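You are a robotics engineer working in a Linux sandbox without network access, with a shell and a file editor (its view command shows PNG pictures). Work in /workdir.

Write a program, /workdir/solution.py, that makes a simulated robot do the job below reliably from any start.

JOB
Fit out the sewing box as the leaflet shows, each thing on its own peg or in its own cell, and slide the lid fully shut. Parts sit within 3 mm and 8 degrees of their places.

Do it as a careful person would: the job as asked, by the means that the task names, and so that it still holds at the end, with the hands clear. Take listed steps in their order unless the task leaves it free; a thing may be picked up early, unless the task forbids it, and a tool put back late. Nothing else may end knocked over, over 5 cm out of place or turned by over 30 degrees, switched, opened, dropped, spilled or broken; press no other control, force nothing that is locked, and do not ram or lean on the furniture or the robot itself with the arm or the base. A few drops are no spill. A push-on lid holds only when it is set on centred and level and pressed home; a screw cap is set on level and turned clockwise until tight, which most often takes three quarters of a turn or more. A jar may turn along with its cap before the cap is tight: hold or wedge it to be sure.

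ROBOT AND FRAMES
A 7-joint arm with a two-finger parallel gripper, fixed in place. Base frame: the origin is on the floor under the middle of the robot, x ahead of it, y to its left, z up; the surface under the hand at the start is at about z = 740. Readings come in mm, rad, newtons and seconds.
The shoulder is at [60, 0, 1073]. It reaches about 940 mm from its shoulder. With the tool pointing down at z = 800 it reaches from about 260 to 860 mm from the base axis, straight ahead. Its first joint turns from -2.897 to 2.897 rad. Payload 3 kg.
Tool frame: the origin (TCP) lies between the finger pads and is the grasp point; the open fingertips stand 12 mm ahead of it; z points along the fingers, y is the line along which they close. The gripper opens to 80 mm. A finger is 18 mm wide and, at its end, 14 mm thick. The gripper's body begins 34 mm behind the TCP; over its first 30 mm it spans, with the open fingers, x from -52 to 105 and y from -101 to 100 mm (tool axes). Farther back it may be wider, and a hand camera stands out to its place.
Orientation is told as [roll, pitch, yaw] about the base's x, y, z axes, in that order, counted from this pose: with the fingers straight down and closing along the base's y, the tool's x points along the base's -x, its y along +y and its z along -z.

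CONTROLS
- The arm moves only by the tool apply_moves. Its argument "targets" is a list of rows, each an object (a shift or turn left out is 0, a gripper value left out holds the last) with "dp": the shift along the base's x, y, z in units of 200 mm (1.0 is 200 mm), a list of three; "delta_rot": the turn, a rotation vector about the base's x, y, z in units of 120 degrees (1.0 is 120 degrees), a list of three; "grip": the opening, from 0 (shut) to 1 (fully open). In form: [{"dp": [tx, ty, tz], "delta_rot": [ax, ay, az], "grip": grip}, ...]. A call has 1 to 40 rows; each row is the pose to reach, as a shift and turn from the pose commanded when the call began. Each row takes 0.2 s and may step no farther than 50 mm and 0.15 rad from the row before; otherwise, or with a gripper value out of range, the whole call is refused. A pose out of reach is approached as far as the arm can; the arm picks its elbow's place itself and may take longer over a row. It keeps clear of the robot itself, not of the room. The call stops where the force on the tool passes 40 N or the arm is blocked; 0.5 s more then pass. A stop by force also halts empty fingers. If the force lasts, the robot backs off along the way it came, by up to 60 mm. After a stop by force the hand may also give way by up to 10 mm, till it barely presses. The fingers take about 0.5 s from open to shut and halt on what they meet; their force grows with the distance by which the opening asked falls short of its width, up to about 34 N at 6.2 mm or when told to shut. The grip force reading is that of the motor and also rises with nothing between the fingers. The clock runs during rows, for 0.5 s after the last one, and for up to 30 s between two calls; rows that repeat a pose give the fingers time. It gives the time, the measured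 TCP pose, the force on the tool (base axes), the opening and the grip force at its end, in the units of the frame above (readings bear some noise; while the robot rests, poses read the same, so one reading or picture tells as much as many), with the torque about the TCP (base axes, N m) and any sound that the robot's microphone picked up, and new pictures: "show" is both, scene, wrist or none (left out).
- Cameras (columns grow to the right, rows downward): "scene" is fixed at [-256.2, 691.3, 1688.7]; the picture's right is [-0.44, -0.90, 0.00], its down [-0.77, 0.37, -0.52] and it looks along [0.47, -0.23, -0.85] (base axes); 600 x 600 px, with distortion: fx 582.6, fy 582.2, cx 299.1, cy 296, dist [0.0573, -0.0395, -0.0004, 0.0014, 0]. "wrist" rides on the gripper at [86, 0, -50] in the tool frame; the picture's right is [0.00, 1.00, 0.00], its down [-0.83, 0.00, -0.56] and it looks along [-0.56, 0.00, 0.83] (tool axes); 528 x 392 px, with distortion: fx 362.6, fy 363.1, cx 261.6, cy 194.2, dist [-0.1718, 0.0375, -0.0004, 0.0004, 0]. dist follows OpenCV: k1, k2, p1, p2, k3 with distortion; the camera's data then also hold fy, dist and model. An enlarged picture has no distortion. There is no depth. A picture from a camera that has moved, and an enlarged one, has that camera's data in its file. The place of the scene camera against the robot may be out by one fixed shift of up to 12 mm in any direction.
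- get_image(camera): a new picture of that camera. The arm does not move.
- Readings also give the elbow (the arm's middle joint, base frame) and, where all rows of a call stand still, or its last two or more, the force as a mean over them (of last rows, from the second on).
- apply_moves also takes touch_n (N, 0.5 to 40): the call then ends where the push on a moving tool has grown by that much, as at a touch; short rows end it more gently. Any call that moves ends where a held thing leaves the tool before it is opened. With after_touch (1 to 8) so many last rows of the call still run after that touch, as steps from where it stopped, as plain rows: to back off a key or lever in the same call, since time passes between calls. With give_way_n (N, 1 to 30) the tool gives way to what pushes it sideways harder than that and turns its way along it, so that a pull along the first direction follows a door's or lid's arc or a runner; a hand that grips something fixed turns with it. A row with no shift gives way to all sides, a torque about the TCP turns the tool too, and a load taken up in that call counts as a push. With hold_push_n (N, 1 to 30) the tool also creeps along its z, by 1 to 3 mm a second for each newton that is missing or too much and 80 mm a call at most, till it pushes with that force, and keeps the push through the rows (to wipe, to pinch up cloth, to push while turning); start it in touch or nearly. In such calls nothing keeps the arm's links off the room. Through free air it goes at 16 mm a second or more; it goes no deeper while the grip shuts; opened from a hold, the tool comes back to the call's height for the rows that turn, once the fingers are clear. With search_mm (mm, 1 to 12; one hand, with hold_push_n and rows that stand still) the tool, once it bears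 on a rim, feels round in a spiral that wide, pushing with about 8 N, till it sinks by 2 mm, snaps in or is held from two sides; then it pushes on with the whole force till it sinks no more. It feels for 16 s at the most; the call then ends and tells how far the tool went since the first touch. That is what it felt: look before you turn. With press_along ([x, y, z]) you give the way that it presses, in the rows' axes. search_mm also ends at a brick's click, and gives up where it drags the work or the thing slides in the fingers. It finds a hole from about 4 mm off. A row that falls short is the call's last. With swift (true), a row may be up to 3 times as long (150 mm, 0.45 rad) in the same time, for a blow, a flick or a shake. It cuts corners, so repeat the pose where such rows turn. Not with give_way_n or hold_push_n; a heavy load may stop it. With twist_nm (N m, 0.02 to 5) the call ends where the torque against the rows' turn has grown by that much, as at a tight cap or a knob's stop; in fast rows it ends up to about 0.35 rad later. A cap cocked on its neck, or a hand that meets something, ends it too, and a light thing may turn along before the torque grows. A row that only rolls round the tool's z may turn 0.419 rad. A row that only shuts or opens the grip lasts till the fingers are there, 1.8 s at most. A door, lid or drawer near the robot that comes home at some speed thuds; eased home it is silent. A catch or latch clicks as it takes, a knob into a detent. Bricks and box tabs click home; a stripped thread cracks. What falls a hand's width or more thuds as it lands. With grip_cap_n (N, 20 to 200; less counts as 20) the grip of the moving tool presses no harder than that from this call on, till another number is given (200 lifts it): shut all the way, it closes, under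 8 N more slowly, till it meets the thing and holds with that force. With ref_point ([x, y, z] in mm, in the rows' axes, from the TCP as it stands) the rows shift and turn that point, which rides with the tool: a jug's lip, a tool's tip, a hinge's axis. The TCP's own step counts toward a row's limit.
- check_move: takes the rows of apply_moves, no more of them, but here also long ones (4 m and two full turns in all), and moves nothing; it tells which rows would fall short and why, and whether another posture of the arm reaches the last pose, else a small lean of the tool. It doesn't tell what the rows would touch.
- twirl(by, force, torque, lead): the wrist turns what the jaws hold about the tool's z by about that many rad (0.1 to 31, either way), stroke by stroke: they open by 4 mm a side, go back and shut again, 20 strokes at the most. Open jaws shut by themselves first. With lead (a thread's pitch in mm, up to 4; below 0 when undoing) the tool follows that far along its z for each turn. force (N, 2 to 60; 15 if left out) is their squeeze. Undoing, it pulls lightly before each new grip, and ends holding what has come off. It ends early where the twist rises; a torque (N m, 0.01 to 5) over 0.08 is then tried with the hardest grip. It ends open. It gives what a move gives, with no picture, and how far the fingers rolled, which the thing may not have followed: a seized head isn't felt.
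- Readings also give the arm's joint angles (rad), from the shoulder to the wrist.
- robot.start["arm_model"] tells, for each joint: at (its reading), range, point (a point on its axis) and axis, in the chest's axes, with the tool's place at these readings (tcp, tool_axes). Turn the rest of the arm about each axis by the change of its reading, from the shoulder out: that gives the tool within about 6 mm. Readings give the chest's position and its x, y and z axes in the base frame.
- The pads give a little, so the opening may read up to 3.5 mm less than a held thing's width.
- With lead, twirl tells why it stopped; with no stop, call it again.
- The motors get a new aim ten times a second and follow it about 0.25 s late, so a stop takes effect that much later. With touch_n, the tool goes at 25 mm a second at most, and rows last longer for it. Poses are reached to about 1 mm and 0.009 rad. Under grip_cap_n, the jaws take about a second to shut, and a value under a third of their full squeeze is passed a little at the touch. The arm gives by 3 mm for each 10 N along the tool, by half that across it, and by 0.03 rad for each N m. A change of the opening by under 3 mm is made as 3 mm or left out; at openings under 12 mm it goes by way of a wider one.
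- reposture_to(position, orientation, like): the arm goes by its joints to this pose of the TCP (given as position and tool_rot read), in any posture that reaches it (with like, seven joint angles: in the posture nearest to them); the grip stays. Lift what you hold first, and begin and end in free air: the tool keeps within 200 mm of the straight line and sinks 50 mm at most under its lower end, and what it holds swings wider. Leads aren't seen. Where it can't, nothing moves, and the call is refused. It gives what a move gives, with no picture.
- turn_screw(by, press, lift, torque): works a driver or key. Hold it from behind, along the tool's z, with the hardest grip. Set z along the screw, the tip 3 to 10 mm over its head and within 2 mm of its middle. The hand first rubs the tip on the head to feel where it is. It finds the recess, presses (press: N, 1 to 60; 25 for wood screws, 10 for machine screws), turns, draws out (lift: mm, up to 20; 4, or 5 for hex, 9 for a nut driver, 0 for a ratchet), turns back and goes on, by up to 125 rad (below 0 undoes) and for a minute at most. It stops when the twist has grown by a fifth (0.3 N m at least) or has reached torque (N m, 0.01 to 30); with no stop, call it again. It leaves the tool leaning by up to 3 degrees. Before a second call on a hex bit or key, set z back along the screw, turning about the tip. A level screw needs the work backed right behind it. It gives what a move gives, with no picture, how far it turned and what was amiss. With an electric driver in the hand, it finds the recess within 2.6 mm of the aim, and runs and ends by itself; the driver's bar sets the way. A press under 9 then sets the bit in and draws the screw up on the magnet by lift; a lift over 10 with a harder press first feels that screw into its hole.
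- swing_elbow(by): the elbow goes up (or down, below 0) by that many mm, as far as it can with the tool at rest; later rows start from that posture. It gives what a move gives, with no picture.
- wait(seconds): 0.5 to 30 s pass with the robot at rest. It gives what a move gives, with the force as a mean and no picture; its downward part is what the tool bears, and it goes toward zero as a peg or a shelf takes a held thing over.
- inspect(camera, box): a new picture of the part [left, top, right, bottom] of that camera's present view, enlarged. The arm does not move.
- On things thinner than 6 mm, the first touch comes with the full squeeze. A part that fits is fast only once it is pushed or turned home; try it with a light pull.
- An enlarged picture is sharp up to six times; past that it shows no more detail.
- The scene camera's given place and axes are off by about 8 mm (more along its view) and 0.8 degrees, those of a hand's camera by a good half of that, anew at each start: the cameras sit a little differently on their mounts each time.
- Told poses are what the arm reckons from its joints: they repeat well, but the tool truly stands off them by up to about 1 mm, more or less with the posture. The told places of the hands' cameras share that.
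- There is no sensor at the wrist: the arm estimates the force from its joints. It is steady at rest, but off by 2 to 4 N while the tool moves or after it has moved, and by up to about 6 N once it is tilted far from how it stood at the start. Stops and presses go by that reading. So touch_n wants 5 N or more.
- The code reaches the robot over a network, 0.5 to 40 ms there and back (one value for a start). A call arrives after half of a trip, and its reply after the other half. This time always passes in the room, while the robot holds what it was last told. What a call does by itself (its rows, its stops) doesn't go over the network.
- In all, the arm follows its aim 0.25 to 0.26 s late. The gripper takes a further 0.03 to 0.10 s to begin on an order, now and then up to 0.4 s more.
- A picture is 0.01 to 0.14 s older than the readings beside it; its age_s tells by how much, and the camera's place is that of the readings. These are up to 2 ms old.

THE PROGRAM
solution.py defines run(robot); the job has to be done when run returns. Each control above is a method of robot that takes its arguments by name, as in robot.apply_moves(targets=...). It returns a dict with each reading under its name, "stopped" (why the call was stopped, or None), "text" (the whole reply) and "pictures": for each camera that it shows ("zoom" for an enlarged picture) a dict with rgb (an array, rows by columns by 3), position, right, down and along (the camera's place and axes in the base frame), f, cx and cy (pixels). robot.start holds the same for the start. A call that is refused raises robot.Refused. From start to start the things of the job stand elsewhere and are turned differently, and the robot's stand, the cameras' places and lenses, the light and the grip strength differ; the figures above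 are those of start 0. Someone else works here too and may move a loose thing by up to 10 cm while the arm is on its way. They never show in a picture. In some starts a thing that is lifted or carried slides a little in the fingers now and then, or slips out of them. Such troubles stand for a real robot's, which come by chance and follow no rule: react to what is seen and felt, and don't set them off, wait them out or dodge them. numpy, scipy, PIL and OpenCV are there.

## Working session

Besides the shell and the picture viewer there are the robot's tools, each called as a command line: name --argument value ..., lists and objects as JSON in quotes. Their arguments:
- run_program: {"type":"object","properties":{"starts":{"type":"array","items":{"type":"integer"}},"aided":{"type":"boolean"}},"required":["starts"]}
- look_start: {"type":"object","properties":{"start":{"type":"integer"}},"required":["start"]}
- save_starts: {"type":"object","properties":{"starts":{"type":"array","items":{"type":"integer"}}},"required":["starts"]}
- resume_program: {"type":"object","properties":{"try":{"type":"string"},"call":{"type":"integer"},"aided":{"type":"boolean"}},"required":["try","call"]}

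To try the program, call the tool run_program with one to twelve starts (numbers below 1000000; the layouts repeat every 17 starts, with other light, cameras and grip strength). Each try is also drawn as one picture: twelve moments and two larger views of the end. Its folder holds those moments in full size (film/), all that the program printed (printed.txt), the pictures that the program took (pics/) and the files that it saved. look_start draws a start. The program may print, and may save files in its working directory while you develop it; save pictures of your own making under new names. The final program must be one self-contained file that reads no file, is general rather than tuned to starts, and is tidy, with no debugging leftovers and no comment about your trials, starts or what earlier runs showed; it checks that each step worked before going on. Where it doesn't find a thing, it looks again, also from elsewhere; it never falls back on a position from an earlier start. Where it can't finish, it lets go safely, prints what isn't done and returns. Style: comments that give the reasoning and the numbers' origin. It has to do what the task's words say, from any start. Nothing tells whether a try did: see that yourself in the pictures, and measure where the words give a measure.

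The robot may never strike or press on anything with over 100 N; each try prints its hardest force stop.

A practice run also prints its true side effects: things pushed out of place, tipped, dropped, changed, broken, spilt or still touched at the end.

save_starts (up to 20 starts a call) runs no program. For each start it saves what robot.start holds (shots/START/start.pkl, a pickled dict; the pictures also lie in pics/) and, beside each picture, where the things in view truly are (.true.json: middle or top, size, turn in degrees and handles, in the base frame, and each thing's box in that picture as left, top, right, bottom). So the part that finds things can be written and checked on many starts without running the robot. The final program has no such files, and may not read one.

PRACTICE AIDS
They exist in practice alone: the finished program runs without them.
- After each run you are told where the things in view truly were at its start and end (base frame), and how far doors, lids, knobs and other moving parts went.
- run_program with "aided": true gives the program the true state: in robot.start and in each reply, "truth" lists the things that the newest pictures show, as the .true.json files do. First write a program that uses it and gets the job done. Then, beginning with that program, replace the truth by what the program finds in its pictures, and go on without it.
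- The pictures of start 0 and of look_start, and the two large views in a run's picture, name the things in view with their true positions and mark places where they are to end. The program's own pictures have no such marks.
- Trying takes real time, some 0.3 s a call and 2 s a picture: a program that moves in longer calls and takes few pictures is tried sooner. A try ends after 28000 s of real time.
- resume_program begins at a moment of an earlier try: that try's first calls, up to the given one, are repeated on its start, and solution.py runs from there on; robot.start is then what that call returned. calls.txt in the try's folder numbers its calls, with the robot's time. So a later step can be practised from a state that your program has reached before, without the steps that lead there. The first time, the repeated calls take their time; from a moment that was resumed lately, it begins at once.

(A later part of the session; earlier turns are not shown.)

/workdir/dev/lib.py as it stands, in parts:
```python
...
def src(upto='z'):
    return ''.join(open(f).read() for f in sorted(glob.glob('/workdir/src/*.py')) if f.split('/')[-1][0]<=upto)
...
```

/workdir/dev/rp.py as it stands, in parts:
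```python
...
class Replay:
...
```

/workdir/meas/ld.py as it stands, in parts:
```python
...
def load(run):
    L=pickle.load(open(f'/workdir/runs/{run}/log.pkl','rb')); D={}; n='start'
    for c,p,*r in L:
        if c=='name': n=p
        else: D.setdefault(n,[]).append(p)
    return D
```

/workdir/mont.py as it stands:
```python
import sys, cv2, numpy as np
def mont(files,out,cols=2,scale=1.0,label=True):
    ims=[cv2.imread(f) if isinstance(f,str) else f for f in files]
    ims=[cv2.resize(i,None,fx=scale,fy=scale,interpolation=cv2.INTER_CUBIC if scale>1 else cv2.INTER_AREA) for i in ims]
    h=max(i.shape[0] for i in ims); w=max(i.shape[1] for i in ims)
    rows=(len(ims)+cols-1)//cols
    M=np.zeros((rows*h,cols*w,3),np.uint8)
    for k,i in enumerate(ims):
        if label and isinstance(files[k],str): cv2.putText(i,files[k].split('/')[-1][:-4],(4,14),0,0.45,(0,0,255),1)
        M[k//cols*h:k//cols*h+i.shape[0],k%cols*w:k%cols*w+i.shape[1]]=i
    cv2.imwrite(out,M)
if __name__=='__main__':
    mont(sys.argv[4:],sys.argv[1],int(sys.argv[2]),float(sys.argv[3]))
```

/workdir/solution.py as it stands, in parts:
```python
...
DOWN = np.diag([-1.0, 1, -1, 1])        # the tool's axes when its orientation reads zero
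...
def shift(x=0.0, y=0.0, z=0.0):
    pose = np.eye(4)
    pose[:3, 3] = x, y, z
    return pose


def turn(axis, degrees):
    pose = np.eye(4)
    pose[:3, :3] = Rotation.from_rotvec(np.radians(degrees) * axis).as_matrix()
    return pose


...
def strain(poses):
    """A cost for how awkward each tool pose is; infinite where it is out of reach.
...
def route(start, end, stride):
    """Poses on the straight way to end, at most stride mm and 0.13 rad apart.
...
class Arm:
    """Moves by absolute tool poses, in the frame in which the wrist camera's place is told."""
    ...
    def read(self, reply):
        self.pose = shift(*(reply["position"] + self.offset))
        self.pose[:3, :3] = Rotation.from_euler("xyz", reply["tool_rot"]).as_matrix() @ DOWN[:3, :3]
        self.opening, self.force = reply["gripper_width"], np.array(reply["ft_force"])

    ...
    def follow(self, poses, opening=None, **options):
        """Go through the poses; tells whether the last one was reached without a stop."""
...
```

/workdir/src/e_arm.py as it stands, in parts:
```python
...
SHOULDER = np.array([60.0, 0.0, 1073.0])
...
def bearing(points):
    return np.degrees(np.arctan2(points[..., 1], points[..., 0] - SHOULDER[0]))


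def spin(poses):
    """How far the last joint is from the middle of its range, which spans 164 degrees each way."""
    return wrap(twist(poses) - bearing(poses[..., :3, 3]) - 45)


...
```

```bash
cd /workdir && for s in 34 35 36 37 38 39 40 41 42 43 44 45; do echo "== $s: $(grep -c 'STOP None' runs/017_start$s/trace.txt)"; grep 'STOP None' runs/017_start$s/trace.txt | head -3 | sed 's/out of reach, approached as far as the arm can: //; s/(1 is at the shoulder)//' | cut -c1-200; done; head -c 600 runs/017_start37/calls.txt; python3 -c "
import pickle;s=pickle.load(open('shots/0/start.pkl','rb'));print(s.keys());print(s['arm_model'])"
```

```text
== 34: 0
== 35: 1
[844s p133]    STOP None [209.5, 320.4, 917.0] [1.2, -0.9, 0.7] 80.0 ['row 8 (row 8: joint 3, 7 at its end ; short by 19.0 mm and 0.035 rad)']
== 36: 0
== 37: 289
[367s p60]    STOP None [588.9, 265.1, 853.1] [0.6, -0.3, -0.6] 79.8 ['row 5 (row 5: joint 5, 6 at its end ; short by 3.0 mm and 0.157 rad)']
[368s p61]    STOP None [587.6, 264.0, 853.7] [0.8, 0.2, -0.9] 79.8 ['row 3 (row 3: joint 5, 6 at its end ; short by 2.0 mm and 0.07 rad)']
[370s p62]    STOP None [587.0, 263.4, 852.4] [2.3, 0.5, -1.7] 39.6 ['row 2 (row 2: joint 5, 6 at its end ; short by 3.0 mm and 0.122 rad)']
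== 38: 147
[609s p97]    STOP None [284.5, 315.7, 802.9] [1.0, 2.2, 1.5] 18.1 ["row 16 (row 16: the arm would meet the robot's body; short by 9.0 mm and 0.035 rad)"]
[611s p98]    STOP None [279.1, 323.8, 803.2] [0.4, 2.1, -0.1] 18.1 ["row 2 (row 2: the arm would meet the robot's body; short by 4.0 mm and 0.017 rad)"]
[615s p98]    STOP None [280.7, 323.1, 873.4] [-0.5, 1.3, 1.5] 79.9 ["row 4 (row 4: the arm can't take that pose from this posture; short by 2.0 mm and 0.105 rad)"]
== 39: 0
== 40: 0
== 41: 0
== 42: 0
== 43: 268
[497s p84]    STOP None [520.9, 276.9, 836.9] [-0.1, 0.1, 0.5] 80.0 ['row 3 (row 3: joint 5, 6 at its end ; short by 2.0 mm and 0.07 rad)']
[498s p85]    STOP None [519.6, 274.7, 835.1] [-1.5, -0.3, 0.3] 80.0 ['row 2 (row 2: joint 5, 6 at its end ; short by 2.0 mm and 0.07 rad)']
[503s p86]    STOP None [518.9, 275.5, 834.1] [-0.8, 0.2, -0.4] 34.2 ['row 1 (row 1: joint 5, 6 at its end ; short by 3.0 mm and 0.122 rad)']
== 44: 0
== 45: 0
1 4.3 s apply_moves
2 4.3 s get_image
3 6.7 s apply_moves
4 6.7 s get_image
5 9.2 s apply_moves
6 9.2 s get_image
7 11.6 s apply_moves
8 11.6 s get_image
9 13.8 s apply_moves
10 13.8 s get_image
11 16.2 s apply_moves
12 16.2 s get_image
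13 18.6 s apply_moves
14 18.6 s get_image
15 21.0 s apply_moves
16 21.0 s get_image
17 24.8 s apply_moves
18 24.8 s get_image
19 27.2 s apply_moves
20 27.2 s get_image
21 29.9 s apply_moves
22 30.0 s get_image
23 32.9 s apply_moves
24 33.0 s get_image
25 35.7 s apply_moves
26 35.8 s get_image
27 38.3 s apply_moves
28 38.4 s get_image
29 65.1 s apply_moves
30 65dict_keys(['stopped', 'text', 'clock', 'position', 'tool_rot', 'ft_force', 'ft_torque', 'gripper_width', 'grip_force', 'joint angles', 'elbow', 'chest position', 'chest axes', 'pictures', 'arm_model'])
{'at': [0.67614, -0.14469, 0.02793, 2.18027, 0.00436, 1.10654, 0.7018], 'range': [[-2.86234, 2.86234], [-1.72788, 1.72788], [-2.86234, 2.86234], [0.10472, 3.03687], [-2.86234, 2.86234], [-0.57596, 3.12414], [-3.64774, 2.07694]], 'point': [[60.0, 0.0, 0.0], [60.0, 0.0, 0.0], [24.5, -28.5, 312.7], [86.7, 24.4, 324.6], [376.8, 270.1, 226.2], [376.8, 270.1, 226.2], [444.0, 326.9, 119.2]], 'axis': [[0.0, 0.0, 1.0], [-0.6258, 0.78, 0.0], [-0.1125, -0.0903, 0.9895], [-0.6472, 0.7623, -0.004], [0.6827, 0.5772, -0.4482], [-0.6457, 0.7636, -0.0001], [-0.0003, -0.0004, -1.0]], 'slides': [False, False, False, False, False, False, False], 'tcp': [443.9, 326.9, 19.2], 'tool_axes': [[-1.0, -0.0001, 0.0003], [-0.0001, 1.0, -0.0004], [-0.0003, -0.0004, -1.0]]}
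```

```bash
cd /workdir && python3 dev/sm.py 017_start35 2>/dev/null | cut -c1-190 | head -18; grep -v "STOP None" runs/017_start38/trace.txt | tail -n +55 | cut -c1-170 | head -24
```

```text
== 017_start35
[69s p16] locate divider holder find0.65 find0.72 find0.71 find0.77,0.75,0.64 fit0.57 find0.57 [-249.9 -38.3 8.4] tilt 0 yaw 135 
   ok: lon 57/56 0.5, sho 47/43 1.0, sho 53/44 0.9, pin 57/55 0.8
[234s p42] locate orange reel fit0.54 find0.55 [268. 116.6 4.] tilt 90 yaw 123 | e [0.1 -0. -0.4] tilt 90 yaw 123.0
[234s p42] plan False cost 9.2 grip 1.5 w 25.9 rooms [5.1 7.4] (tilt 22 spin -43 r 694) (tilt 53 spin -69 r 541)
[250s p44] hold 0.64 moved [1.1 0.5 -0.] turned [0.1 2.1 0.3] w 25.1 | e [-0.2 0.3 -0.1] tilt 165 yaw 123.0
[254s p44] let go  [327.6 -101.5 -2.4] force [0.7 0. 5.4]
   ok: ora 66/61 0.5
[300s p52] locate green reel fit0.67 [352.5 223.4 9.1] tilt 0 yaw 0 | e [0.6 -1. -0.5] tilt 0 yaw -94.0
[300s p52] plan True cost 14.2 grip 2.8 w 25.9 rooms [5.3 7.9] (tilt 11 spin 33 r 822) (tilt 7 spin -39 r 607)
[317s p54] hold 0.19 moved [0.2 -0.1 -0.1] turned [-0.1 -0.1 0.] w 25.1 | e [2.4 -2.1 -1.1] tilt 9 yaw -138.0
[322s p54] STOP touch r14 [418.5, 490.1, 823.5] [0.4, -0.4, 1.3] 25.1 []
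[323s p55] hold 0.21 moved [0. -0.1 -0.] turned [-0.1 0.1 0.] w 25.1 | e [2.6 -1.3 -0.3] tilt 9 yaw -139.0
[327s p55] STOP touch r13 [418.7, 489.6, 823.6] [0.7, 0.1, 1.5] 25.1 []
[329s p56] hold 0.21 moved [0. 0. 0.1] turned [-0. -0.1 0.] w 25.1 | e [3.2 -0.7 -1.3] tilt 9 yaw -138.0
[333s p56] STOP touch r12 [418.4, 490.9, 823.9] [0.5, -0.5, 1.1] 25.1 []
[335s p57] hold 0.21 moved [0.1 0.1 0.2] turned [-0. -0.6 0.] w 25.1 | e [2.9 -0.7 -0.2] tilt 10 yaw -139.0
[340s p57] STOP touch r15 [418.5, 489.9, 823.7] [0.4, -1.3, 1.4] 25.1 []
[410s p68]   let go off home [ 0.4 -0.1  8.5] force [0.1 1.4 0.7]
[417s p70] seat thimble fit0.39 find0.18,0.18,0.16 s0.37 HOME err 1.0 mm 0.1 deg [ 0.  -1.  -0.4] | est-true [-0.1 -0.   0.8] tilt 0 yaw 0.0
[426s p72] locate bobbin block fit0.56 find0.56 [-201.4 -165.8   15. ] tilt 0 yaw 89 | est-true [-0.9  0.4  0.9] tilt 0 yaw -92.0
[426s p72]   plan final=True cost 10.9 grip 1.9 w 36.2 rooms [10.   5.4] (tilt 0 spin 62 r 511) (tilt 0 spin -49 r 564)
[437s p73]   grasp True opening 35.1
[443s p74]   hold 0.27 moved [ 0.2  0.5 -0.1] turned [-0.1 -0.2  0. ] w 35.1 | est-true [0.5 0.7 0.1] tilt 0 yaw 135.0
[449s p74]   let go off home [ 0.   0.  15.5] force [-1.3  0.1  0.4]
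[458s p76] seat bobbin block fit0.29 find0.16 s0.29 HOME err 1.4 mm 1.2 deg [ 0.3 -1.3 -0.4] | est-true [-0.9 -0.2  1.2] tilt 0 yaw 134.0
[467s p78] locate bobbin fit0.69 [ 327.2 -179.9    6.4] tilt 0 yaw -0 | est-true [-0.9 -1.3  0.4] tilt 0 yaw -159.0
[467s p78]   plan final=True cost 12.1 grip 4.9 w 20.2 rooms [7.7 1.7] (tilt 7 spin -102 r 512) (tilt 7 spin -7 r 600)
[479s p79]   grasp True opening 18.1
[486s p80]   hold 0.47 moved [-0.   0.1  0. ] turned [ 0.1 -0.5 -0. ] w 18.1 | est-true [ 0.1 -0.9  0.4] tilt 0 yaw -26.0
[491s p80]   let go off home [0.2 0.1 9.6] force [-0.1  1.  -0.8]
[500s p82] seat bobbin fit0.55 find0.55 s0.55 HOME err 0.5 mm 0.1 deg [-0.2 -0.2  0.4] | est-true [-1.  -0.5 -0.2] tilt 0 yaw -25.0
[508s p84] locate bobbin fit0.60 [151.4 -90.9   6.4] tilt 0 yaw 0 | est-true [-0.9 -0.4  0.4] tilt 0 yaw -111.0
[508s p84]   plan final=True cost 14.9 grip 4.9 w 20.2 rooms [6.5 1.3] (tilt 15 spin 42 r 528) (tilt 15 spin -109 r 597)
[521s p85]   grasp True opening 19.2
[528s p86]   hold 0.44 moved [0.1 0.2 0.7] turned [-0.1  0.2  0. ] w 19.2 | est-true [ 0.1 -0.6  0.2] tilt 0 yaw 111.0
[528s p86]   track box True 0.69 [459.3 461.  748.9] -45.0
[533s p86]   let go off home [ 0.4 -0.1 10.3] force [-1.6  1.5  1.8]
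[544s p88] seat bobbin fit0.46 find0.47 s0.46 HOME err 0.6 mm 0.0 deg [-0.2  0.3  0.4] | est-true [-1.  -0.3 -0.1] tilt 0 yaw 111.0
[551s p90] locate bobbin fit0.69 [ 178.2 -233.4    5.9] tilt 0 yaw -0 | est-true [-0.  -0.7 -0.2] tilt 0 yaw -162.0
[551s p90]   plan final=True cost 14.4 grip 4.9 w 20.2 rooms [8.3 1.2] (tilt 0 spin 5 r 399) (tilt 0 spin -37 r 564)
[565s p91]   grasp True opening 18.1
```

View /workdir/start0/pics/000_scene.png

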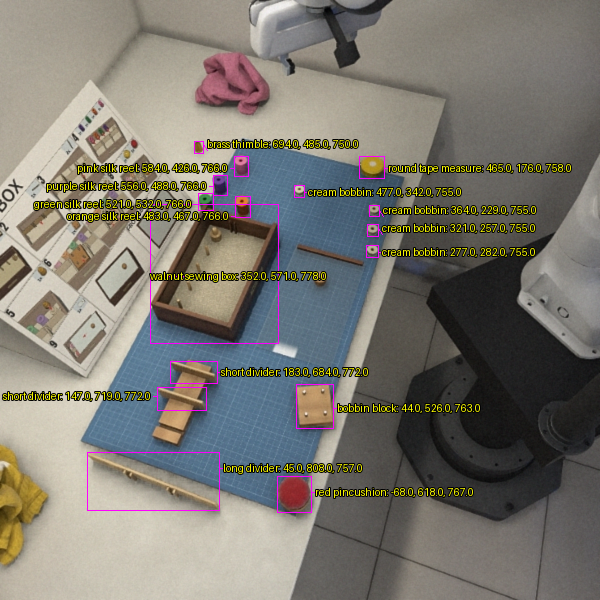

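```bash
cd /workdir && grep -n "p9[3-8]\]" runs/017_start38/trace.txt | cut -c1-220 | head -14; grep -n "p8[0-4]\]" runs/017_start43/trace.txt | cut -c1-200 | head -12;  python3 dev/sm.py 017_start43 2>/dev/null | cut -c1-190 | head -12
```

```text
81:[584s p94]   track box True 0.66 [459.7 459.9 749.1] -45.1
82:[584s p94] seat bobbin fit0.55 find0.56 s0.55 HOME err 1.0 mm 0.0 deg [-0.1 -0.9  0.4] | est-true [-0.8 -0.8  0.3] tilt 0 yaw 175.0
83:[592s p96] locate bobbin fit0.40 find0.41 [ 343.  -280.9    1. ] tilt 90 yaw 131 | est-true [ 0.  -0.3  0.7] tilt 90 yaw -51.0
84:[592s p96]   plan final=False cost 13.7 grip 5.8 w 20.2 rooms [3.5 7.6] (tilt 30 spin -6 r 436) (tilt 30 spin 82 r 538)
85:[604s p97]   grasp True opening 18.1
86:[609s p97]    STOP None [284.5, 315.7, 802.9] [1.0, 2.2, 1.5] 18.1 ["out of reach, approached as far as the arm can: row 16 (row 16: the arm would meet the robot's body; short by 9.0 mm and 0.035 rad)"]
87:[609s p98]   hold 0.50 moved [-0.6 -0.1  1. ] turned [-0.  -0.1  0.1] w 18.1 | est-true [-0.7 -0.3  0.2] tilt 54 yaw 17.0
88:[610s p98]    STOP stopped in row 3: the arm was blocked (arm near the robot's body); the commanded pose is now the measured one [282.0, 319.3, 803.8] [1.3, 2.7, 0.3] 18.1 ["out of reach, approached as far as the arm 
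89:[611s p98]    STOP None [279.1, 323.8, 803.2] [0.4, 2.1, -0.1] 18.1 ["out of reach, approached as far as the arm can: row 2 (row 2: the arm would meet the robot's body; short by 4.0 mm and 0.017 rad)"]
90:[611s p98]   let go off home [ -44.8 -173.6   14.5] force [ 0.4  2.1 -0.1]
91:[615s p98]    STOP None [280.7, 323.1, 873.4] [-0.5, 1.3, 1.5] 79.9 ["out of reach, approached as far as the arm can: row 4 (row 4: the arm can't take that pose from this posture; short by 2.0 mm and 0.105 rad)"]
67:[464s p80] seat bobbin fit0.57 find0.56 s0.54 HOME err 0.7 mm 0.1 deg [ 0.2 -0.   0.6] | est-true [-1.2 -0.5 -0.9] tilt 0 yaw 23.0
68:[471s p82] locate bobbin fit0.55 find0.55 [ 238.7 -282.8   -3.1] tilt 0 yaw 0 | est-true [-0.8 -0.3 -0.9] tilt 0 yaw 28.0
69:[471s p82]   plan final=False cost 9.9 grip 4.9 w 20.2 rooms [3.7 8.5] (tilt 30 spin -23 r 397) (tilt 15 spin -76 r 538)
70:[486s p83]   grasp True opening 18.0
71:[490s p84]   hold 0.54 moved [ 0.   0.  -0.1] turned [ 0.1  0.1 -0. ] w 18.0 | est-true [-1.3  0.1 -0.4] tilt 16 yaw -23.0
72:[494s p84]   let go off home [239.9 -87.4 -20. ] force [-1.2  0.1  2.9]
73:[497s p84]    STOP None [520.9, 276.9, 836.9] [-0.1, 0.1, 0.5] 80.0 ['out of reach, approached as far as the arm can: row 3 (row 3: joint 5, 6 at its end (1 is at the shoulder); short by 2.0 mm and
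== 017_start43
   ok: lon 55/52 0.7, sho 49/37 0.6, sho 54/38 0.7, pin 54/57 0.4, ora 70/60 0.6, gre 73/64 0.4, pur 75/62 0.1, thi 62/38 0.4
[363s p64] locate bobbin block fit0.60 find0.60 [-173.3 -166.4 14.8] tilt 0 yaw 151 | e [-1.1 0.1 0.4] tilt 0 yaw -29.0
[363s p64] plan True cost 10.9 grip 1.9 w 36.2 rooms [10. 5.3] (tilt 0 spin -57 r 577) (tilt 0 spin -53 r 656)
[378s p66] hold 0.28 moved [0.8 0.8 -2.1] turned [0.1 -5. -0.1] w 34.8 | e [-1.1 -0.2 -1.1] tilt 4 yaw -44.0
[383s p66] let go  [0.3 -0.1 16.2] force [-1.3 0.5 1.3]
[392s p68] seat bobbin block fit0.37 find0.37,0.18 s0.37 HOME err 0.5 mm 0.3 deg [-0.2 -0.4 -0.3] | e [-0.8 -0.1 0.4] tilt 0 yaw -45.0
   ok: bob 74/62 0.4
[437s p76] locate bobbin fit0.73 [206.5 -205.2 6.3] tilt 0 yaw 0 | e [-1.4 -0.6 -0.6] tilt 0 yaw -38.0
[437s p76] plan True cost 12.7 grip 4.9 w 20.2 rooms [7.3 1.6] (tilt 7 spin 44 r 467) (tilt 7 spin 84 r 652)
[451s p78] hold 0.27 moved [0. -0.1 -1.8] turned [-0. -0.6 -0.] w 18.0 | e [-0.8 -0.3 0.2] tilt 1 yaw 23.0
[456s p78] let go  [0.4 -0.2 9.8] force [-1.1 0.3 1.4]
```

```bash
cd /workdir && cat > dev/post.py <<'EOF'

import pickle
def run(robot):
    log=[]
    class Spy:
        start=robot.start
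        def apply_moves(s,**k):
            r=robot.apply_moves(**k); s.r=r; return r
    spy=Spy(); arm=Arm(spy); rng=np.random.default_rng(int(robot.start['position'][0]))
    home=robot.start
    for i in range(70):
        while True:
            b=rng.uniform(25,65); r=rng.uniform(330,740)
            T=shift(60+r*np.cos(np.radians(b)),r*np.sin(np.radians(b)),rng.uniform(880,900))@turn(Z,rng.uniform(0,360))@turn(Y,rng.choice([0,7,15,-15,30,-30,45,-45]))@DOWN
            if np.isfinite(strain(T)): break
        ok=arm.follow(route(arm.aim,T,45)+[T]); r=spy.r
        log.append(dict(T=T,pose=arm.pose,q=r['joint angles'],elbow=r['elbow'],ok=ok,text=[l for l in r['text'].split('\n') if 'reach' in l]))
        if not ok or i%10==9:
            try:
                r=robot.swing_elbow(by=300); arm.read(r); arm.aim=arm.pose
                log.append(dict(T=T,pose=arm.pose,q=r['joint angles'],elbow=r['elbow'],ok='swing',text=r['text'][:300],clock=r['clock']-spy.r['clock']))
            except robot.Refused as e: log.append(dict(ok='refused swing',text=str(e)))
        if not ok:
            try:
                t0=r['clock']; r=robot.reposture_to(position=list(home['position']),orientation=[0,0,0],like=list(home['joint angles'])); arm.read(r); arm.aim=arm.pose
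                log.append(dict(T=arm.pose,pose=arm.pose,q=r['joint angles'],elbow=r['elbow'],ok='repost',text=r['text'][:300],clock=r['clock']-t0))
            except robot.Refused as e: log.append(dict(ok='refused repost',text=str(e)))
    pickle.dump((log,robot.start['arm_model'],arm.offset),open('post.pkl','wb'))
EOF
cat src/[a-e]*.py dev/post.py > solution.py
```

```text
(no output)
```

run_program --starts '[0,1]'

```text
start 0: the program ran to its end; ended at 325 s after 97 calls; force stops 0; side effects: none; picture: runs/018_start0/film.png
truly, at the start (base frame, mm): walnut sewing box middle [352.0, 571.0, 778.0], turned -45.0 degrees; long divider middle [45.0, 808.0, 757.0], turned -136.0 degrees; short divider middle [147.0, 719.0, 772.0], turned 45.0 degrees; short divider middle [183.0, 684.0, 772.0], turned 45.0 degrees; pink silk reel middle [584.0, 426.0, 766.0], turned -177.0 degrees; orange silk reel middle [483.0, 467.0, 766.0], turned 160.0 degrees; green silk reel middle [521.0, 532.0, 766.0], turned 132.0 degrees; purple silk reel middle [556.0, 488.0, 766.0], turned 133.0 degrees; brass thimble middle [694.0, 485.0, 750.0], turned -154.0 degrees; bobbin block middle [44.0, 526.0, 763.0], turned -111.0 degrees; cream bobbin middle [477.0, 342.0, 755.0], turned -30.0 degrees; cream bobbin middle [364.0, 229.0, 755.0], turned -158.0 degrees; cream bobbin middle [277.0, 282.0, 755.0], turned 14.0 degrees; cream bobbin middle [321.0, 257.0, 755.0], turned 167.0 degrees; red pincushion middle [-68.0, 618.0, 767.0], turned -21.0 degrees; round tape measure middle [465.0, 176.0, 758.0], turned 50.0 degrees
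truly, at the end (base frame, mm): walnut sewing box middle [352.0, 571.0, 778.0], turned -45.0 degrees; long divider middle [45.0, 808.0, 757.0], turned -136.0 degrees; short divider middle [147.0, 719.0, 772.0], turned 45.0 degrees; short divider middle [183.0, 684.0, 772.0], turned 45.0 degrees; pink silk reel middle [584.0, 426.0, 766.0], turned -177.0 degrees; orange silk reel middle [483.0, 467.0, 766.0], turned 160.0 degrees; green silk reel middle [521.0, 532.0, 766.0], turned 132.0 degrees; purple silk reel middle [556.0, 488.0, 766.0], turned 133.0 degrees; brass thimble middle [694.0, 485.0, 750.0], turned -154.0 degrees; bobbin block middle [44.0, 526.0, 763.0], turned -111.0 degrees; cream bobbin middle [477.0, 342.0, 755.0], turned -30.0 degrees; cream bobbin middle [364.0, 229.0, 755.0], turned -158.0 degrees; cream bobbin middle [277.0, 282.0, 755.0], turned 14.0 degrees; cream bobbin middle [321.0, 257.0, 755.0], turned 167.0 degrees; red pincushion middle [-68.0, 618.0, 767.0], turned -21.0 degrees; round tape measure middle [465.0, 176.0, 758.0], turned 50.0 degrees

start 1: the program ran to its end; ended at 302 s after 89 calls; force stops 0; side effects: none; picture: runs/018_start1/film.png
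truly, at the start (base frame, mm): walnut sewing box middle [390.0, 460.0, 778.0], turned -45.0 degrees; long divider middle [152.0, 644.0, 772.0], turned 45.0 degrees; short divider middle [186.0, 610.0, 772.0], turned 45.0 degrees; short divider middle [221.0, 575.0, 772.0], turned 45.0 degrees; pink silk reel middle [667.0, 254.0, 766.0], turned -7.0 degrees; orange silk reel middle [661.0, 353.0, 752.0], turned 123.0 degrees; green silk reel middle [796.0, 370.0, 757.0], turned -94.0 degrees; purple silk reel middle [503.0, 504.0, 757.0], turned -151.0 degrees; brass thimble middle [518.0, 311.0, 759.0], turned 33.0 degrees; bobbin block middle [146.0, 499.0, 763.0], turned 142.0 degrees; cream bobbin middle [327.0, 182.0, 755.0], turned -158.0 degrees; cream bobbin middle [235.0, 214.0, 746.0], turned -59.0 degrees; cream bobbin middle [454.0, 198.0, 755.0], turned 127.0 degrees; cream bobbin middle [447.0, 18.0, 755.0], turned -136.0 degrees; red pincushion middle [22.0, 598.0, 767.0], turned -75.0 degrees; round tape measure middle [471.0, 132.0, 758.0], turned 53.0 degrees
truly, at the end (base frame, mm): walnut sewing box middle [390.0, 460.0, 778.0], turned -45.0 degrees; long divider middle [152.0, 644.0, 772.0], turned 45.0 degrees; short divider middle [186.0, 610.0, 772.0], turned 45.0 degrees; short divider middle [221.0, 575.0, 772.0], turned 45.0 degrees; green silk reel middle [796.0, 370.0, 757.0], turned -94.0 degrees; purple silk reel middle [503.0, 504.0, 757.0], turned -151.0 degrees; brass thimble middle [518.0, 311.0, 759.0], turned 33.0 degrees; bobbin block middle [146.0, 499.0, 763.0], turned 142.0 degrees; cream bobbin middle [327.0, 182.0, 755.0], turned -158.0 degrees; cream bobbin middle [235.0, 214.0, 746.0], turned -59.0 degrees; cream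 bobbin middle [454.0, 198.0, 755.0], turned 127.0 degrees; cream bobbin middle [447.0, 18.0, 755.0], turned -136.0 degrees; red pincushion middle [22.0, 598.0, 767.0], turned -75.0 degrees; round tape measure middle [471.0, 132.0, 758.0], turned 53.0 degrees; clear sliding lid middle [262.0, 329.0, 760.0], turned -45.0 degrees; blue project board middle [327.0, 398.0, 744.0], turned -45.0 degrees
```

```bash
cd /workdir/dev && cat > p1.py <<'EOF'
from lib import *
import cv2
exec(src('e'))
for s in (0,1):
    log,model,off=pickle.load(open(f'/workdir/runs/018_start{s}/post.pkl','rb'))
    for i,e in enumerate(log[:48] if s==0 else log):
        if 'q' not in e: print(e); continue
        if s==1 and e['ok'] is True and log[min(i+1,len(log)-1)]['ok'] is True: continue
        T=e['T']; b=np.radians(bearing(T[:3,3])); out=np.array([np.cos(b),np.sin(b),0]); side=np.cross(Z,out); a=T[:3,2]
        print(f"{i} r{norm((T[:3,3]-SHOULDER)[:2]):.0f} out{np.degrees(np.arctan2(a@out,-a[2])):.0f} side{np.degrees(np.arcsin(a@side)):.0f} spin{spin(T):.0f}",np.degrees(e['q']).round().astype(int).tolist(),'el',round(e['elbow'][2]-1073),'' if e['ok'] is True else (e['ok'],str(e['text'])[60:150] if e['ok'] is False else round(e['clock'],1)))
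EOF
python3 p1.py
```

```text
0 r337 out6 side14 spin23 [64, -17, -20, 170, 23, 22, -92] el 325 
1 r689 out-1 side-7 spin40 [72, 38, -17, 93, 5, 51, -86] el 199 
2 r681 out-15 side26 spin-106 [48, 51, -32, 74, 47, 87, 36] el 147 
3 r652 out0 side0 spin130 [42, 31, -7, 104, 5, 46, -178] el 230 
4 r520 out0 side0 spin-130 [98, 21, -55, 132, 29, 39, 65] el 277 
5 r389 out25 side-39 spin-108 [149, 34, -97, 163, -41, 17, 119] el 269 
6 r538 out-2 side7 spin-119 [74, 19, -40, 127, 28, 43, 53] el 277 
7 r447 out19 side-24 spin80 [83, 0, -17, 151, -66, 27, -64] el 317 
8 r456 out-39 side25 spin-81 [75, 26, -28, 115, 29, 87, 10] el 251 
9 r516 out-30 side-1 spin136 [46, 26, -7, 109, 2, 75, -183] el 247 
10 r516 out-30 side-1 spin136 [46, 26, -7, 109, 2, 75, -183] el 247 ('swing', 0.8)
11 r676 out30 side-3 spin-52 [58, 33, -27, 116, 46, 8, -26] el 226 
12 r449 out-9 side12 spin-100 [96, 11, -50, 140, 28, 47, 31] el 301 
13 r628 out5 side-5 spin87 [77, 27, -19, 114, 5, 36, -133] el 248 
14 r628 out45 side6 spin-36 [8, 46, 62, 128, 46, -32, -75] el 190 
15 r670 out-27 side14 spin107 [23, 55, 18, 63, -1, 91, -152] el 118 
16 r364 out0 side0 spin35 [27, -11, 20, 162, 8, 28, -85] el 325 
17 r420 out0 side0 spin30 [18, -3, 15, 153, 1, 30, -75] el 319 
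18 r497 out3 side45 spin42 [10, 16, 14, 131, 52, 56, -138] el 283 
19 r492 out-25 side38 spin73 [15, 24, 12, 118, 30, 72, -147] el 257 
20 r650 out7 side29 spin34 [19, 30, 8, 106, 36, 48, -110] el 234 
21 r650 out7 side29 spin34 [19, 30, 8, 106, 36, 48, -110] el 234 ('swing', 0.8)
22 r373 out14 side27 spin19 [27, -11, 21, 162, 65, 35, -125] el 325 
23 r539 out-3 side-6 spin16 [19, 15, 7, 127, -12, 42, -50] el 284 
24 r740 out36 side-28 spin-87 [67, 42, -34, 101, -46, 17, 94] el 187 
25 r402 out0 side0 spin51 [23, -4, 3, 156, 1, 27, -96] el 321 
26 r498 out37 side-28 spin93 [32, 9, 14, 143, -101, 33, -42] el 300 
27 r490 out-7 side1 spin-49 [32, 10, 24, 134, -5, 44, 8] el 298 
28 r366 out0 side0 spin-144 [17, -10, 14, 162, 5, 28, 96] el 325 
29 r616 out0 side0 spin65 [17, 28, 28, 112, -19, 43, -98] el 243 
30 r583 out27 side-14 spin-73 [78, 20, -30, 133, -51, 5, 78] el 274 
31 r548 out26 side-38 spin-106 [93, 28, -61, 134, -50, 25, 118] el 261 
32 r548 out26 side-38 spin-106 [94, 28, -61, 134, -50, 25, 118] el 261 ('swing', 0.8)
33 r421 out12 side10 spin-5 [74, -5, -44, 159, 24, 15, -63] el 320 
34 r678 out-14 side4 spin119 [54, 45, -19, 79, 18, 74, -174] el 169 
35 r646 out-9 side44 spin-126 [76, 45, -36, 90, 64, 88, 41] el 177 
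36 r482 out4 side15 spin31 [75, 7, -42, 141, 34, 35, -107] el 306 
37 r523 out15 side-43 spin60 [112, 37, -66, 135, -25, 30, -68] el 234 
38 r557 out-27 side-13 spin-17 [107, 41, -47, 101, 15, 77, -37] el 202 
39 r574 out-29 side-6 spin-33 [79, 49, -53, 93, 28, 86, -30] el 169 
40 r607 out2 side-15 spin54 [79, 33, -45, 116, 12, 39, -103] el 233 
41 r705 out29 side-7 spin120 [63, 34, -19, 112, 1, 7, -161] el 220 
42 r695 out10 side-11 spin-92 [94, 57, -61, 98, 50, 47, 23] el 139 
43 r695 out10 side-11 spin-92 [60, 35, -18, 102, -2, 35, 53] el 213 ('swing', 1.8)
44 r699 out-13 side7 spin107 [34, 52, 33, 73, -19, 75, -144] el 140 
45 r724 out-14 side6 spin112 [27, 58, 29, 61, -19, 81, -150] el 109 
46 r409 out-42 side-19 spin-17 [53, 19, 14, 123, -18, 83, -10] el 274 
47 r690 out-11 side10 spin-88 [36, 43, -1, 80, 11, 70, 35] el 177 
9 r364 out0 side0 spin95 [99, -21, -72, 160, -40, 33, -112] el 304 
10 r364 out0 side0 spin95 [82, -13, -52, 162, -23, 28, -124] el 319 ('swing', 1.2)
20 r729 out25 side-17 spin-81 [103, 54, -53, 101, 41, 25, 19] el 147 
21 r729 out25 side-17 spin-81 [78, 38, -26, 103, -13, 19, 54] el 202 ('swing', 1.7)
31 r521 out44 side9 spin148 [1, 23, 46, 154, -2, -33, -203] el 267 
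32 r521 out44 side9 spin148 [1, 23, 46, 154, -2, -33, -203] el 267 ('swing', 0.8)
42 r442 out-15 side-43 spin29 [9, 16, 32, 132, -48, 72, -28] el 285 
43 r442 out-15 side-43 spin29 [9, 16, 32, 132, -48, 72, -28] el 285 ('swing', 0.8)
53 r395 out-27 side14 spin107 [-42, 38, 78, 137, -24, 67, -134] el 240 
54 r395 out-27 side14 spin107 [-22, 14, 59, 138, 0, 62, -155] el 295 ('swing', 1.3)
64 r435 out0 side0 spin-12 [17, 0, 14, 150, 0, 29, -33] el 315 
65 r435 out0 side0 spin-12 [17, 1, 14, 150, 0, 29, -33] el 315 ('swing', 0.8)
75 r362 out-36 side-29 spin-2 [-8, 18, 62, 136, -35, 83, -7] el 288 
76 r362 out-36 side-29 spin-2 [-4, 16, 58, 136, -33, 82, -9] el 291 ('swing', 0.9)
```

```bash
cd /workdir && for s in 34 36 39 40 41 42 44 45; do echo "== $s"; sed -n '/recheck/,$p' runs/017_start$s/trace.txt | grep -E "hold|watch|depth|STOP|let go" | sed 's/  */ /g; s/^\[[0-9]*s p[0-9]*\] //; s/force//; s/ w 2.*//; s/lid depth 0.0.*//' | cut -c1-62 | tr '\n' ';' | cut -c1-560; echo; done; grep -n "p15[2-6]\]" runs/017_start35/trace.txt | cut -c1-150
cat > dev/x16.py <<'EOF'
from rp import *
R=Replay('017_start35'); b=R.b
ims=[cv2.imread(R.files[n-1]) for n in (142,143,153,154,155)]; print([i.shape for i in ims],[R.S['pics'][n-1][0] for n in (142,143,153,154,155)])
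cv2.imwrite('/workdir/v/a.png',np.hstack([cv2.resize(i,(520,520),interpolation=cv2.INTER_AREA) for i in ims[2:]]))
EOF
cd dev; python3 x16.py
```

```text
== 34
;hold 0.53 moved [-0.2 -0.1 0.5] turned [-0.1 0.4 -0.4];hold 0.38 moved [ 0.2 0.3 -0.3] turned [ 0.5 -0.5 0.3];watch [0.0]  [-0.9 -0.5 -1.7];lid depth 16.6 [-16.6 -0.1 -1.2] [-0. 0.1 0. ];watch [0.0]  [ 1. -0.7 -1.8];lid depth 39.7 [-39.7 -0.2 -1.1] [-0. 0.1 -0.1];watch [0.0]  [ 0.6 0.1 -2.3];let go off home  [ 0.8 -1. -2.9];lid depth 129.2 [-129.2 -0.3 -0.4] [ 0. -0. 0.1];lid depth 231.4 [-231.4 0.1 -0.8] [0. 0. 0.];

== 36
;hold 0.69 moved [ 0.2 0. -1.1] turned [ 0.8 0.1 -0. ];hold 0.43 moved [ 0.1 0.3 -0.5] turned [ 0.5 -0.1 0.2];watch [0.0]  [-0.2 -0.7 -1.3];lid depth 16.6 [-16.6 0.4 -0.2] [ 0. -0.1 -0.3];watch [0.0]  [ 2.3 1.8 -1.6];lid depth 41.2 [-41.2 0.5 -0. ] [ 0.2 -0. -0.1];watch [0.0]  [ 3. -0.7 -0.4];let go off home  [ 1.7 1.3 -2.1];lid depth 128.8 [-128.8 -0.6 -0.8] [-0. -0. 0.3];lid depth 231.3 [-231.3 0.2 -0.3] [ 0. -0. 0.2];

== 39
;hold 0.59 moved [-0.3 0.4 -1.2] turned [ 1.1 0.3 -0.2];hold 0.44 moved [ 0.2 0.3 -0.5] turned [ 0.5 -0.1 0.2];watch [0.0]  [ 0.1 -1.2 -1.3];lid depth 16.1 [-16.1 0.2 -0.9] [-0.1 -0.2 0.1];watch [0.0]  [ 1.8 -0.3 -0.5];lid depth 40.3 [-40.3 0.5 -0.9] [ 0.1 -0. 0.1];watch [0.0]  [ 1.1 -0.1 -2.6];let go off home  [ 2.4 -3. -2.9];lid depth 129.6 [-129.6 0.5 -1. ] [ 0. -0. 0.1];lid depth 231.6 [-231.6 0.3 -0.5] [ 0. -0. 0.];

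== 40
;hold 0.62 moved [-0.4 0.3 -1.6] turned [ 1.1 -0.1 -0.3];hold 0.44 moved [ 0. 0.2 -0.3] turned [ 0.3 0. -0. ];watch [0.0]  [-0.4 -1.7 -1.5];lid depth 16.9 [-16.9 -0.4 0.5] [-0.2 0.1 0.3];watch [0.0]  [ 1.5 -1.5 -2.5];lid depth 40.7 [-40.7 -0.1 0.6] [0.1 0.1 0.3];watch [0.0]  [ 1.2 -1.2 -1.8];let go off home  [ 0. -1. -2.8];lid depth 129.3 [-129.3 0.2 -0.2] [ 0. -0. 0.];lid depth 231.3 [-231.3 0.4 -0.5] [ 0. -0. -0.];

== 41
;hold 0.62 moved [ 0.2 0.2 -0.9] turned [ 0.6 0.2 -0.1];hold 0.32 moved [ 0.1 0.1 -0.3] turned [ 0.2 0.1 -0.2];watch [0.0]  [-0.4 -0.6 -2.1];lid depth 16.3 [-16.3 -0.4 -0.6] [-0.1 -0.1 0.2];watch [0.0]  [-0.3 -1.9 -2.3];lid depth 40.0 [-40. -0.4 -0.4] [-0.1 -0.2 0.3];watch [0.0]  [-0.2 -1.9 -2.9];let go off home  [-0.2 -2.8 -3.8];lid depth 130.1 [-130.1 -0.3 -0.4] [-0. -0. 0.3];lid depth 231.4 [-231.4 -0.6 -0.1] [-0. -0. 0.];

== 42
;hold 0.64 moved [ 0. 0.2 -0.8] turned [ 0.6 0.1 -0.1];hold 0.39 moved [ 0.1 0.2 -0.4] turned [ 0.3 0.1 -0. ];watch [0.0]  [-0.4 -0.8 -0.5];lid depth 16.4 [-16.4 0.1 -0.4] [0.1 0. 0.1];watch [0.0]  [-1.3 -2.3 0.4];lid depth 40.4 [-40.4 -0.2 0. ] [ 0. -0.1 -0. ];watch [0.0]  [-0.5 -0.4 -0.3];let go off home  [-0.2 -0.4 -0.8];lid depth 129.8 [-129.8 -0. -0.3] [ 0. 0. -0.1];lid depth 231.2 [-231.2 0.4 -0.8] [ 0. 0. -0.];

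== 44
;hold 0.65 moved [-0.2 -0.1 -0.9] turned [ 0.7 -0.2 0.1];hold 0.47 moved [-0. 0. -0.2] turned [ 0.1 0. -0. ];watch [0.0]  [ 1.5 -0.6 0.3];lid depth 15.7 [-15.7 0.5 0.2] [ 0. -0. 0.];watch [0.0]  [ 1.4 -0.9 -0.1];lid depth 41.2 [-41.2 0.2 -0. ] [ 0. -0.1 -0.2];watch [0.0]  [ 0.9 -0.3 -0.6];let go off home  [ 2. -0.5 -1.5];lid depth 129.5 [-129.5 0.2 -1.6] [-0. -0. 0.1];lid depth 231.2 [-231.2 0. -0.2] [-0. -0. 0.1];

== 45
;hold 0.57 moved [-0.1 0.1 -0.9] turned [ 0.7 0.2 -0.3];hold 0.31 moved [ 0.2 0.5 -0.7] turned [ 0.8 -0.2 0.3];watch [0.0]  [ 0.9 -1.4 0.9];lid depth 16.5 [-16.5 0.4 -0.2] [-0.1 -0. -0.2];watch [5.7]  [ 0.8 0. -0.6];hold 0.57 moved [ 0.3 0. -0.5] turned [ 0.4 -0.1 0.1];let go off home  [ 1.1 -0.3 1.1];;hold 0.57 moved [ 0. 0.2 -0.8] turned [ 0.5 0.3 -0.1];hold 0.32 moved [ 0.2 0.5 -0.6] turned [0.6 0. 0.3];watch [0.0]  [ 0. -1.6 0.6];lid depth 15.2 [-15.2 0.3 -1.1] [ 0.1 0.2 -0.1];watch [0.0]  [ 0.2 -0.5 0.1];lid depth 40.4 [-40.4 -0.1 -1.3] [0.1 0. 0.3]

139:[919s p152]   hold 0.36 moved [ 0.1  0.4 -0.6] turned [ 0.6 -0.   0.1] w 22.9 
140:[919s p153]   watch [0.0] force [ 0.2  0.3 -0.5]
141:[926s p154]   lid depth 15.1 [-15.1  -0.1   1.6] [-0.   0.   0.2]
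142:[926s p155]   watch [0.0] force [ 4.1 -2.5  0.2]
143:[930s p155]   lid depth 40.0 [-40.    0.2   2.2] [-0.1 -0.1  0.3]
144:[930s p156]   watch [0.0] force [ 2.9 -2.  -1.5]
145:[934s p156]   let go off home  force [ 4.9 -3.5  0.9]
[(600, 600, 3), (600, 600, 3), (600, 600, 3), (600, 600, 3), (600, 600, 3)] ['zoom', 'zoom', 'zoom', 'zoom', 'zoom']
```

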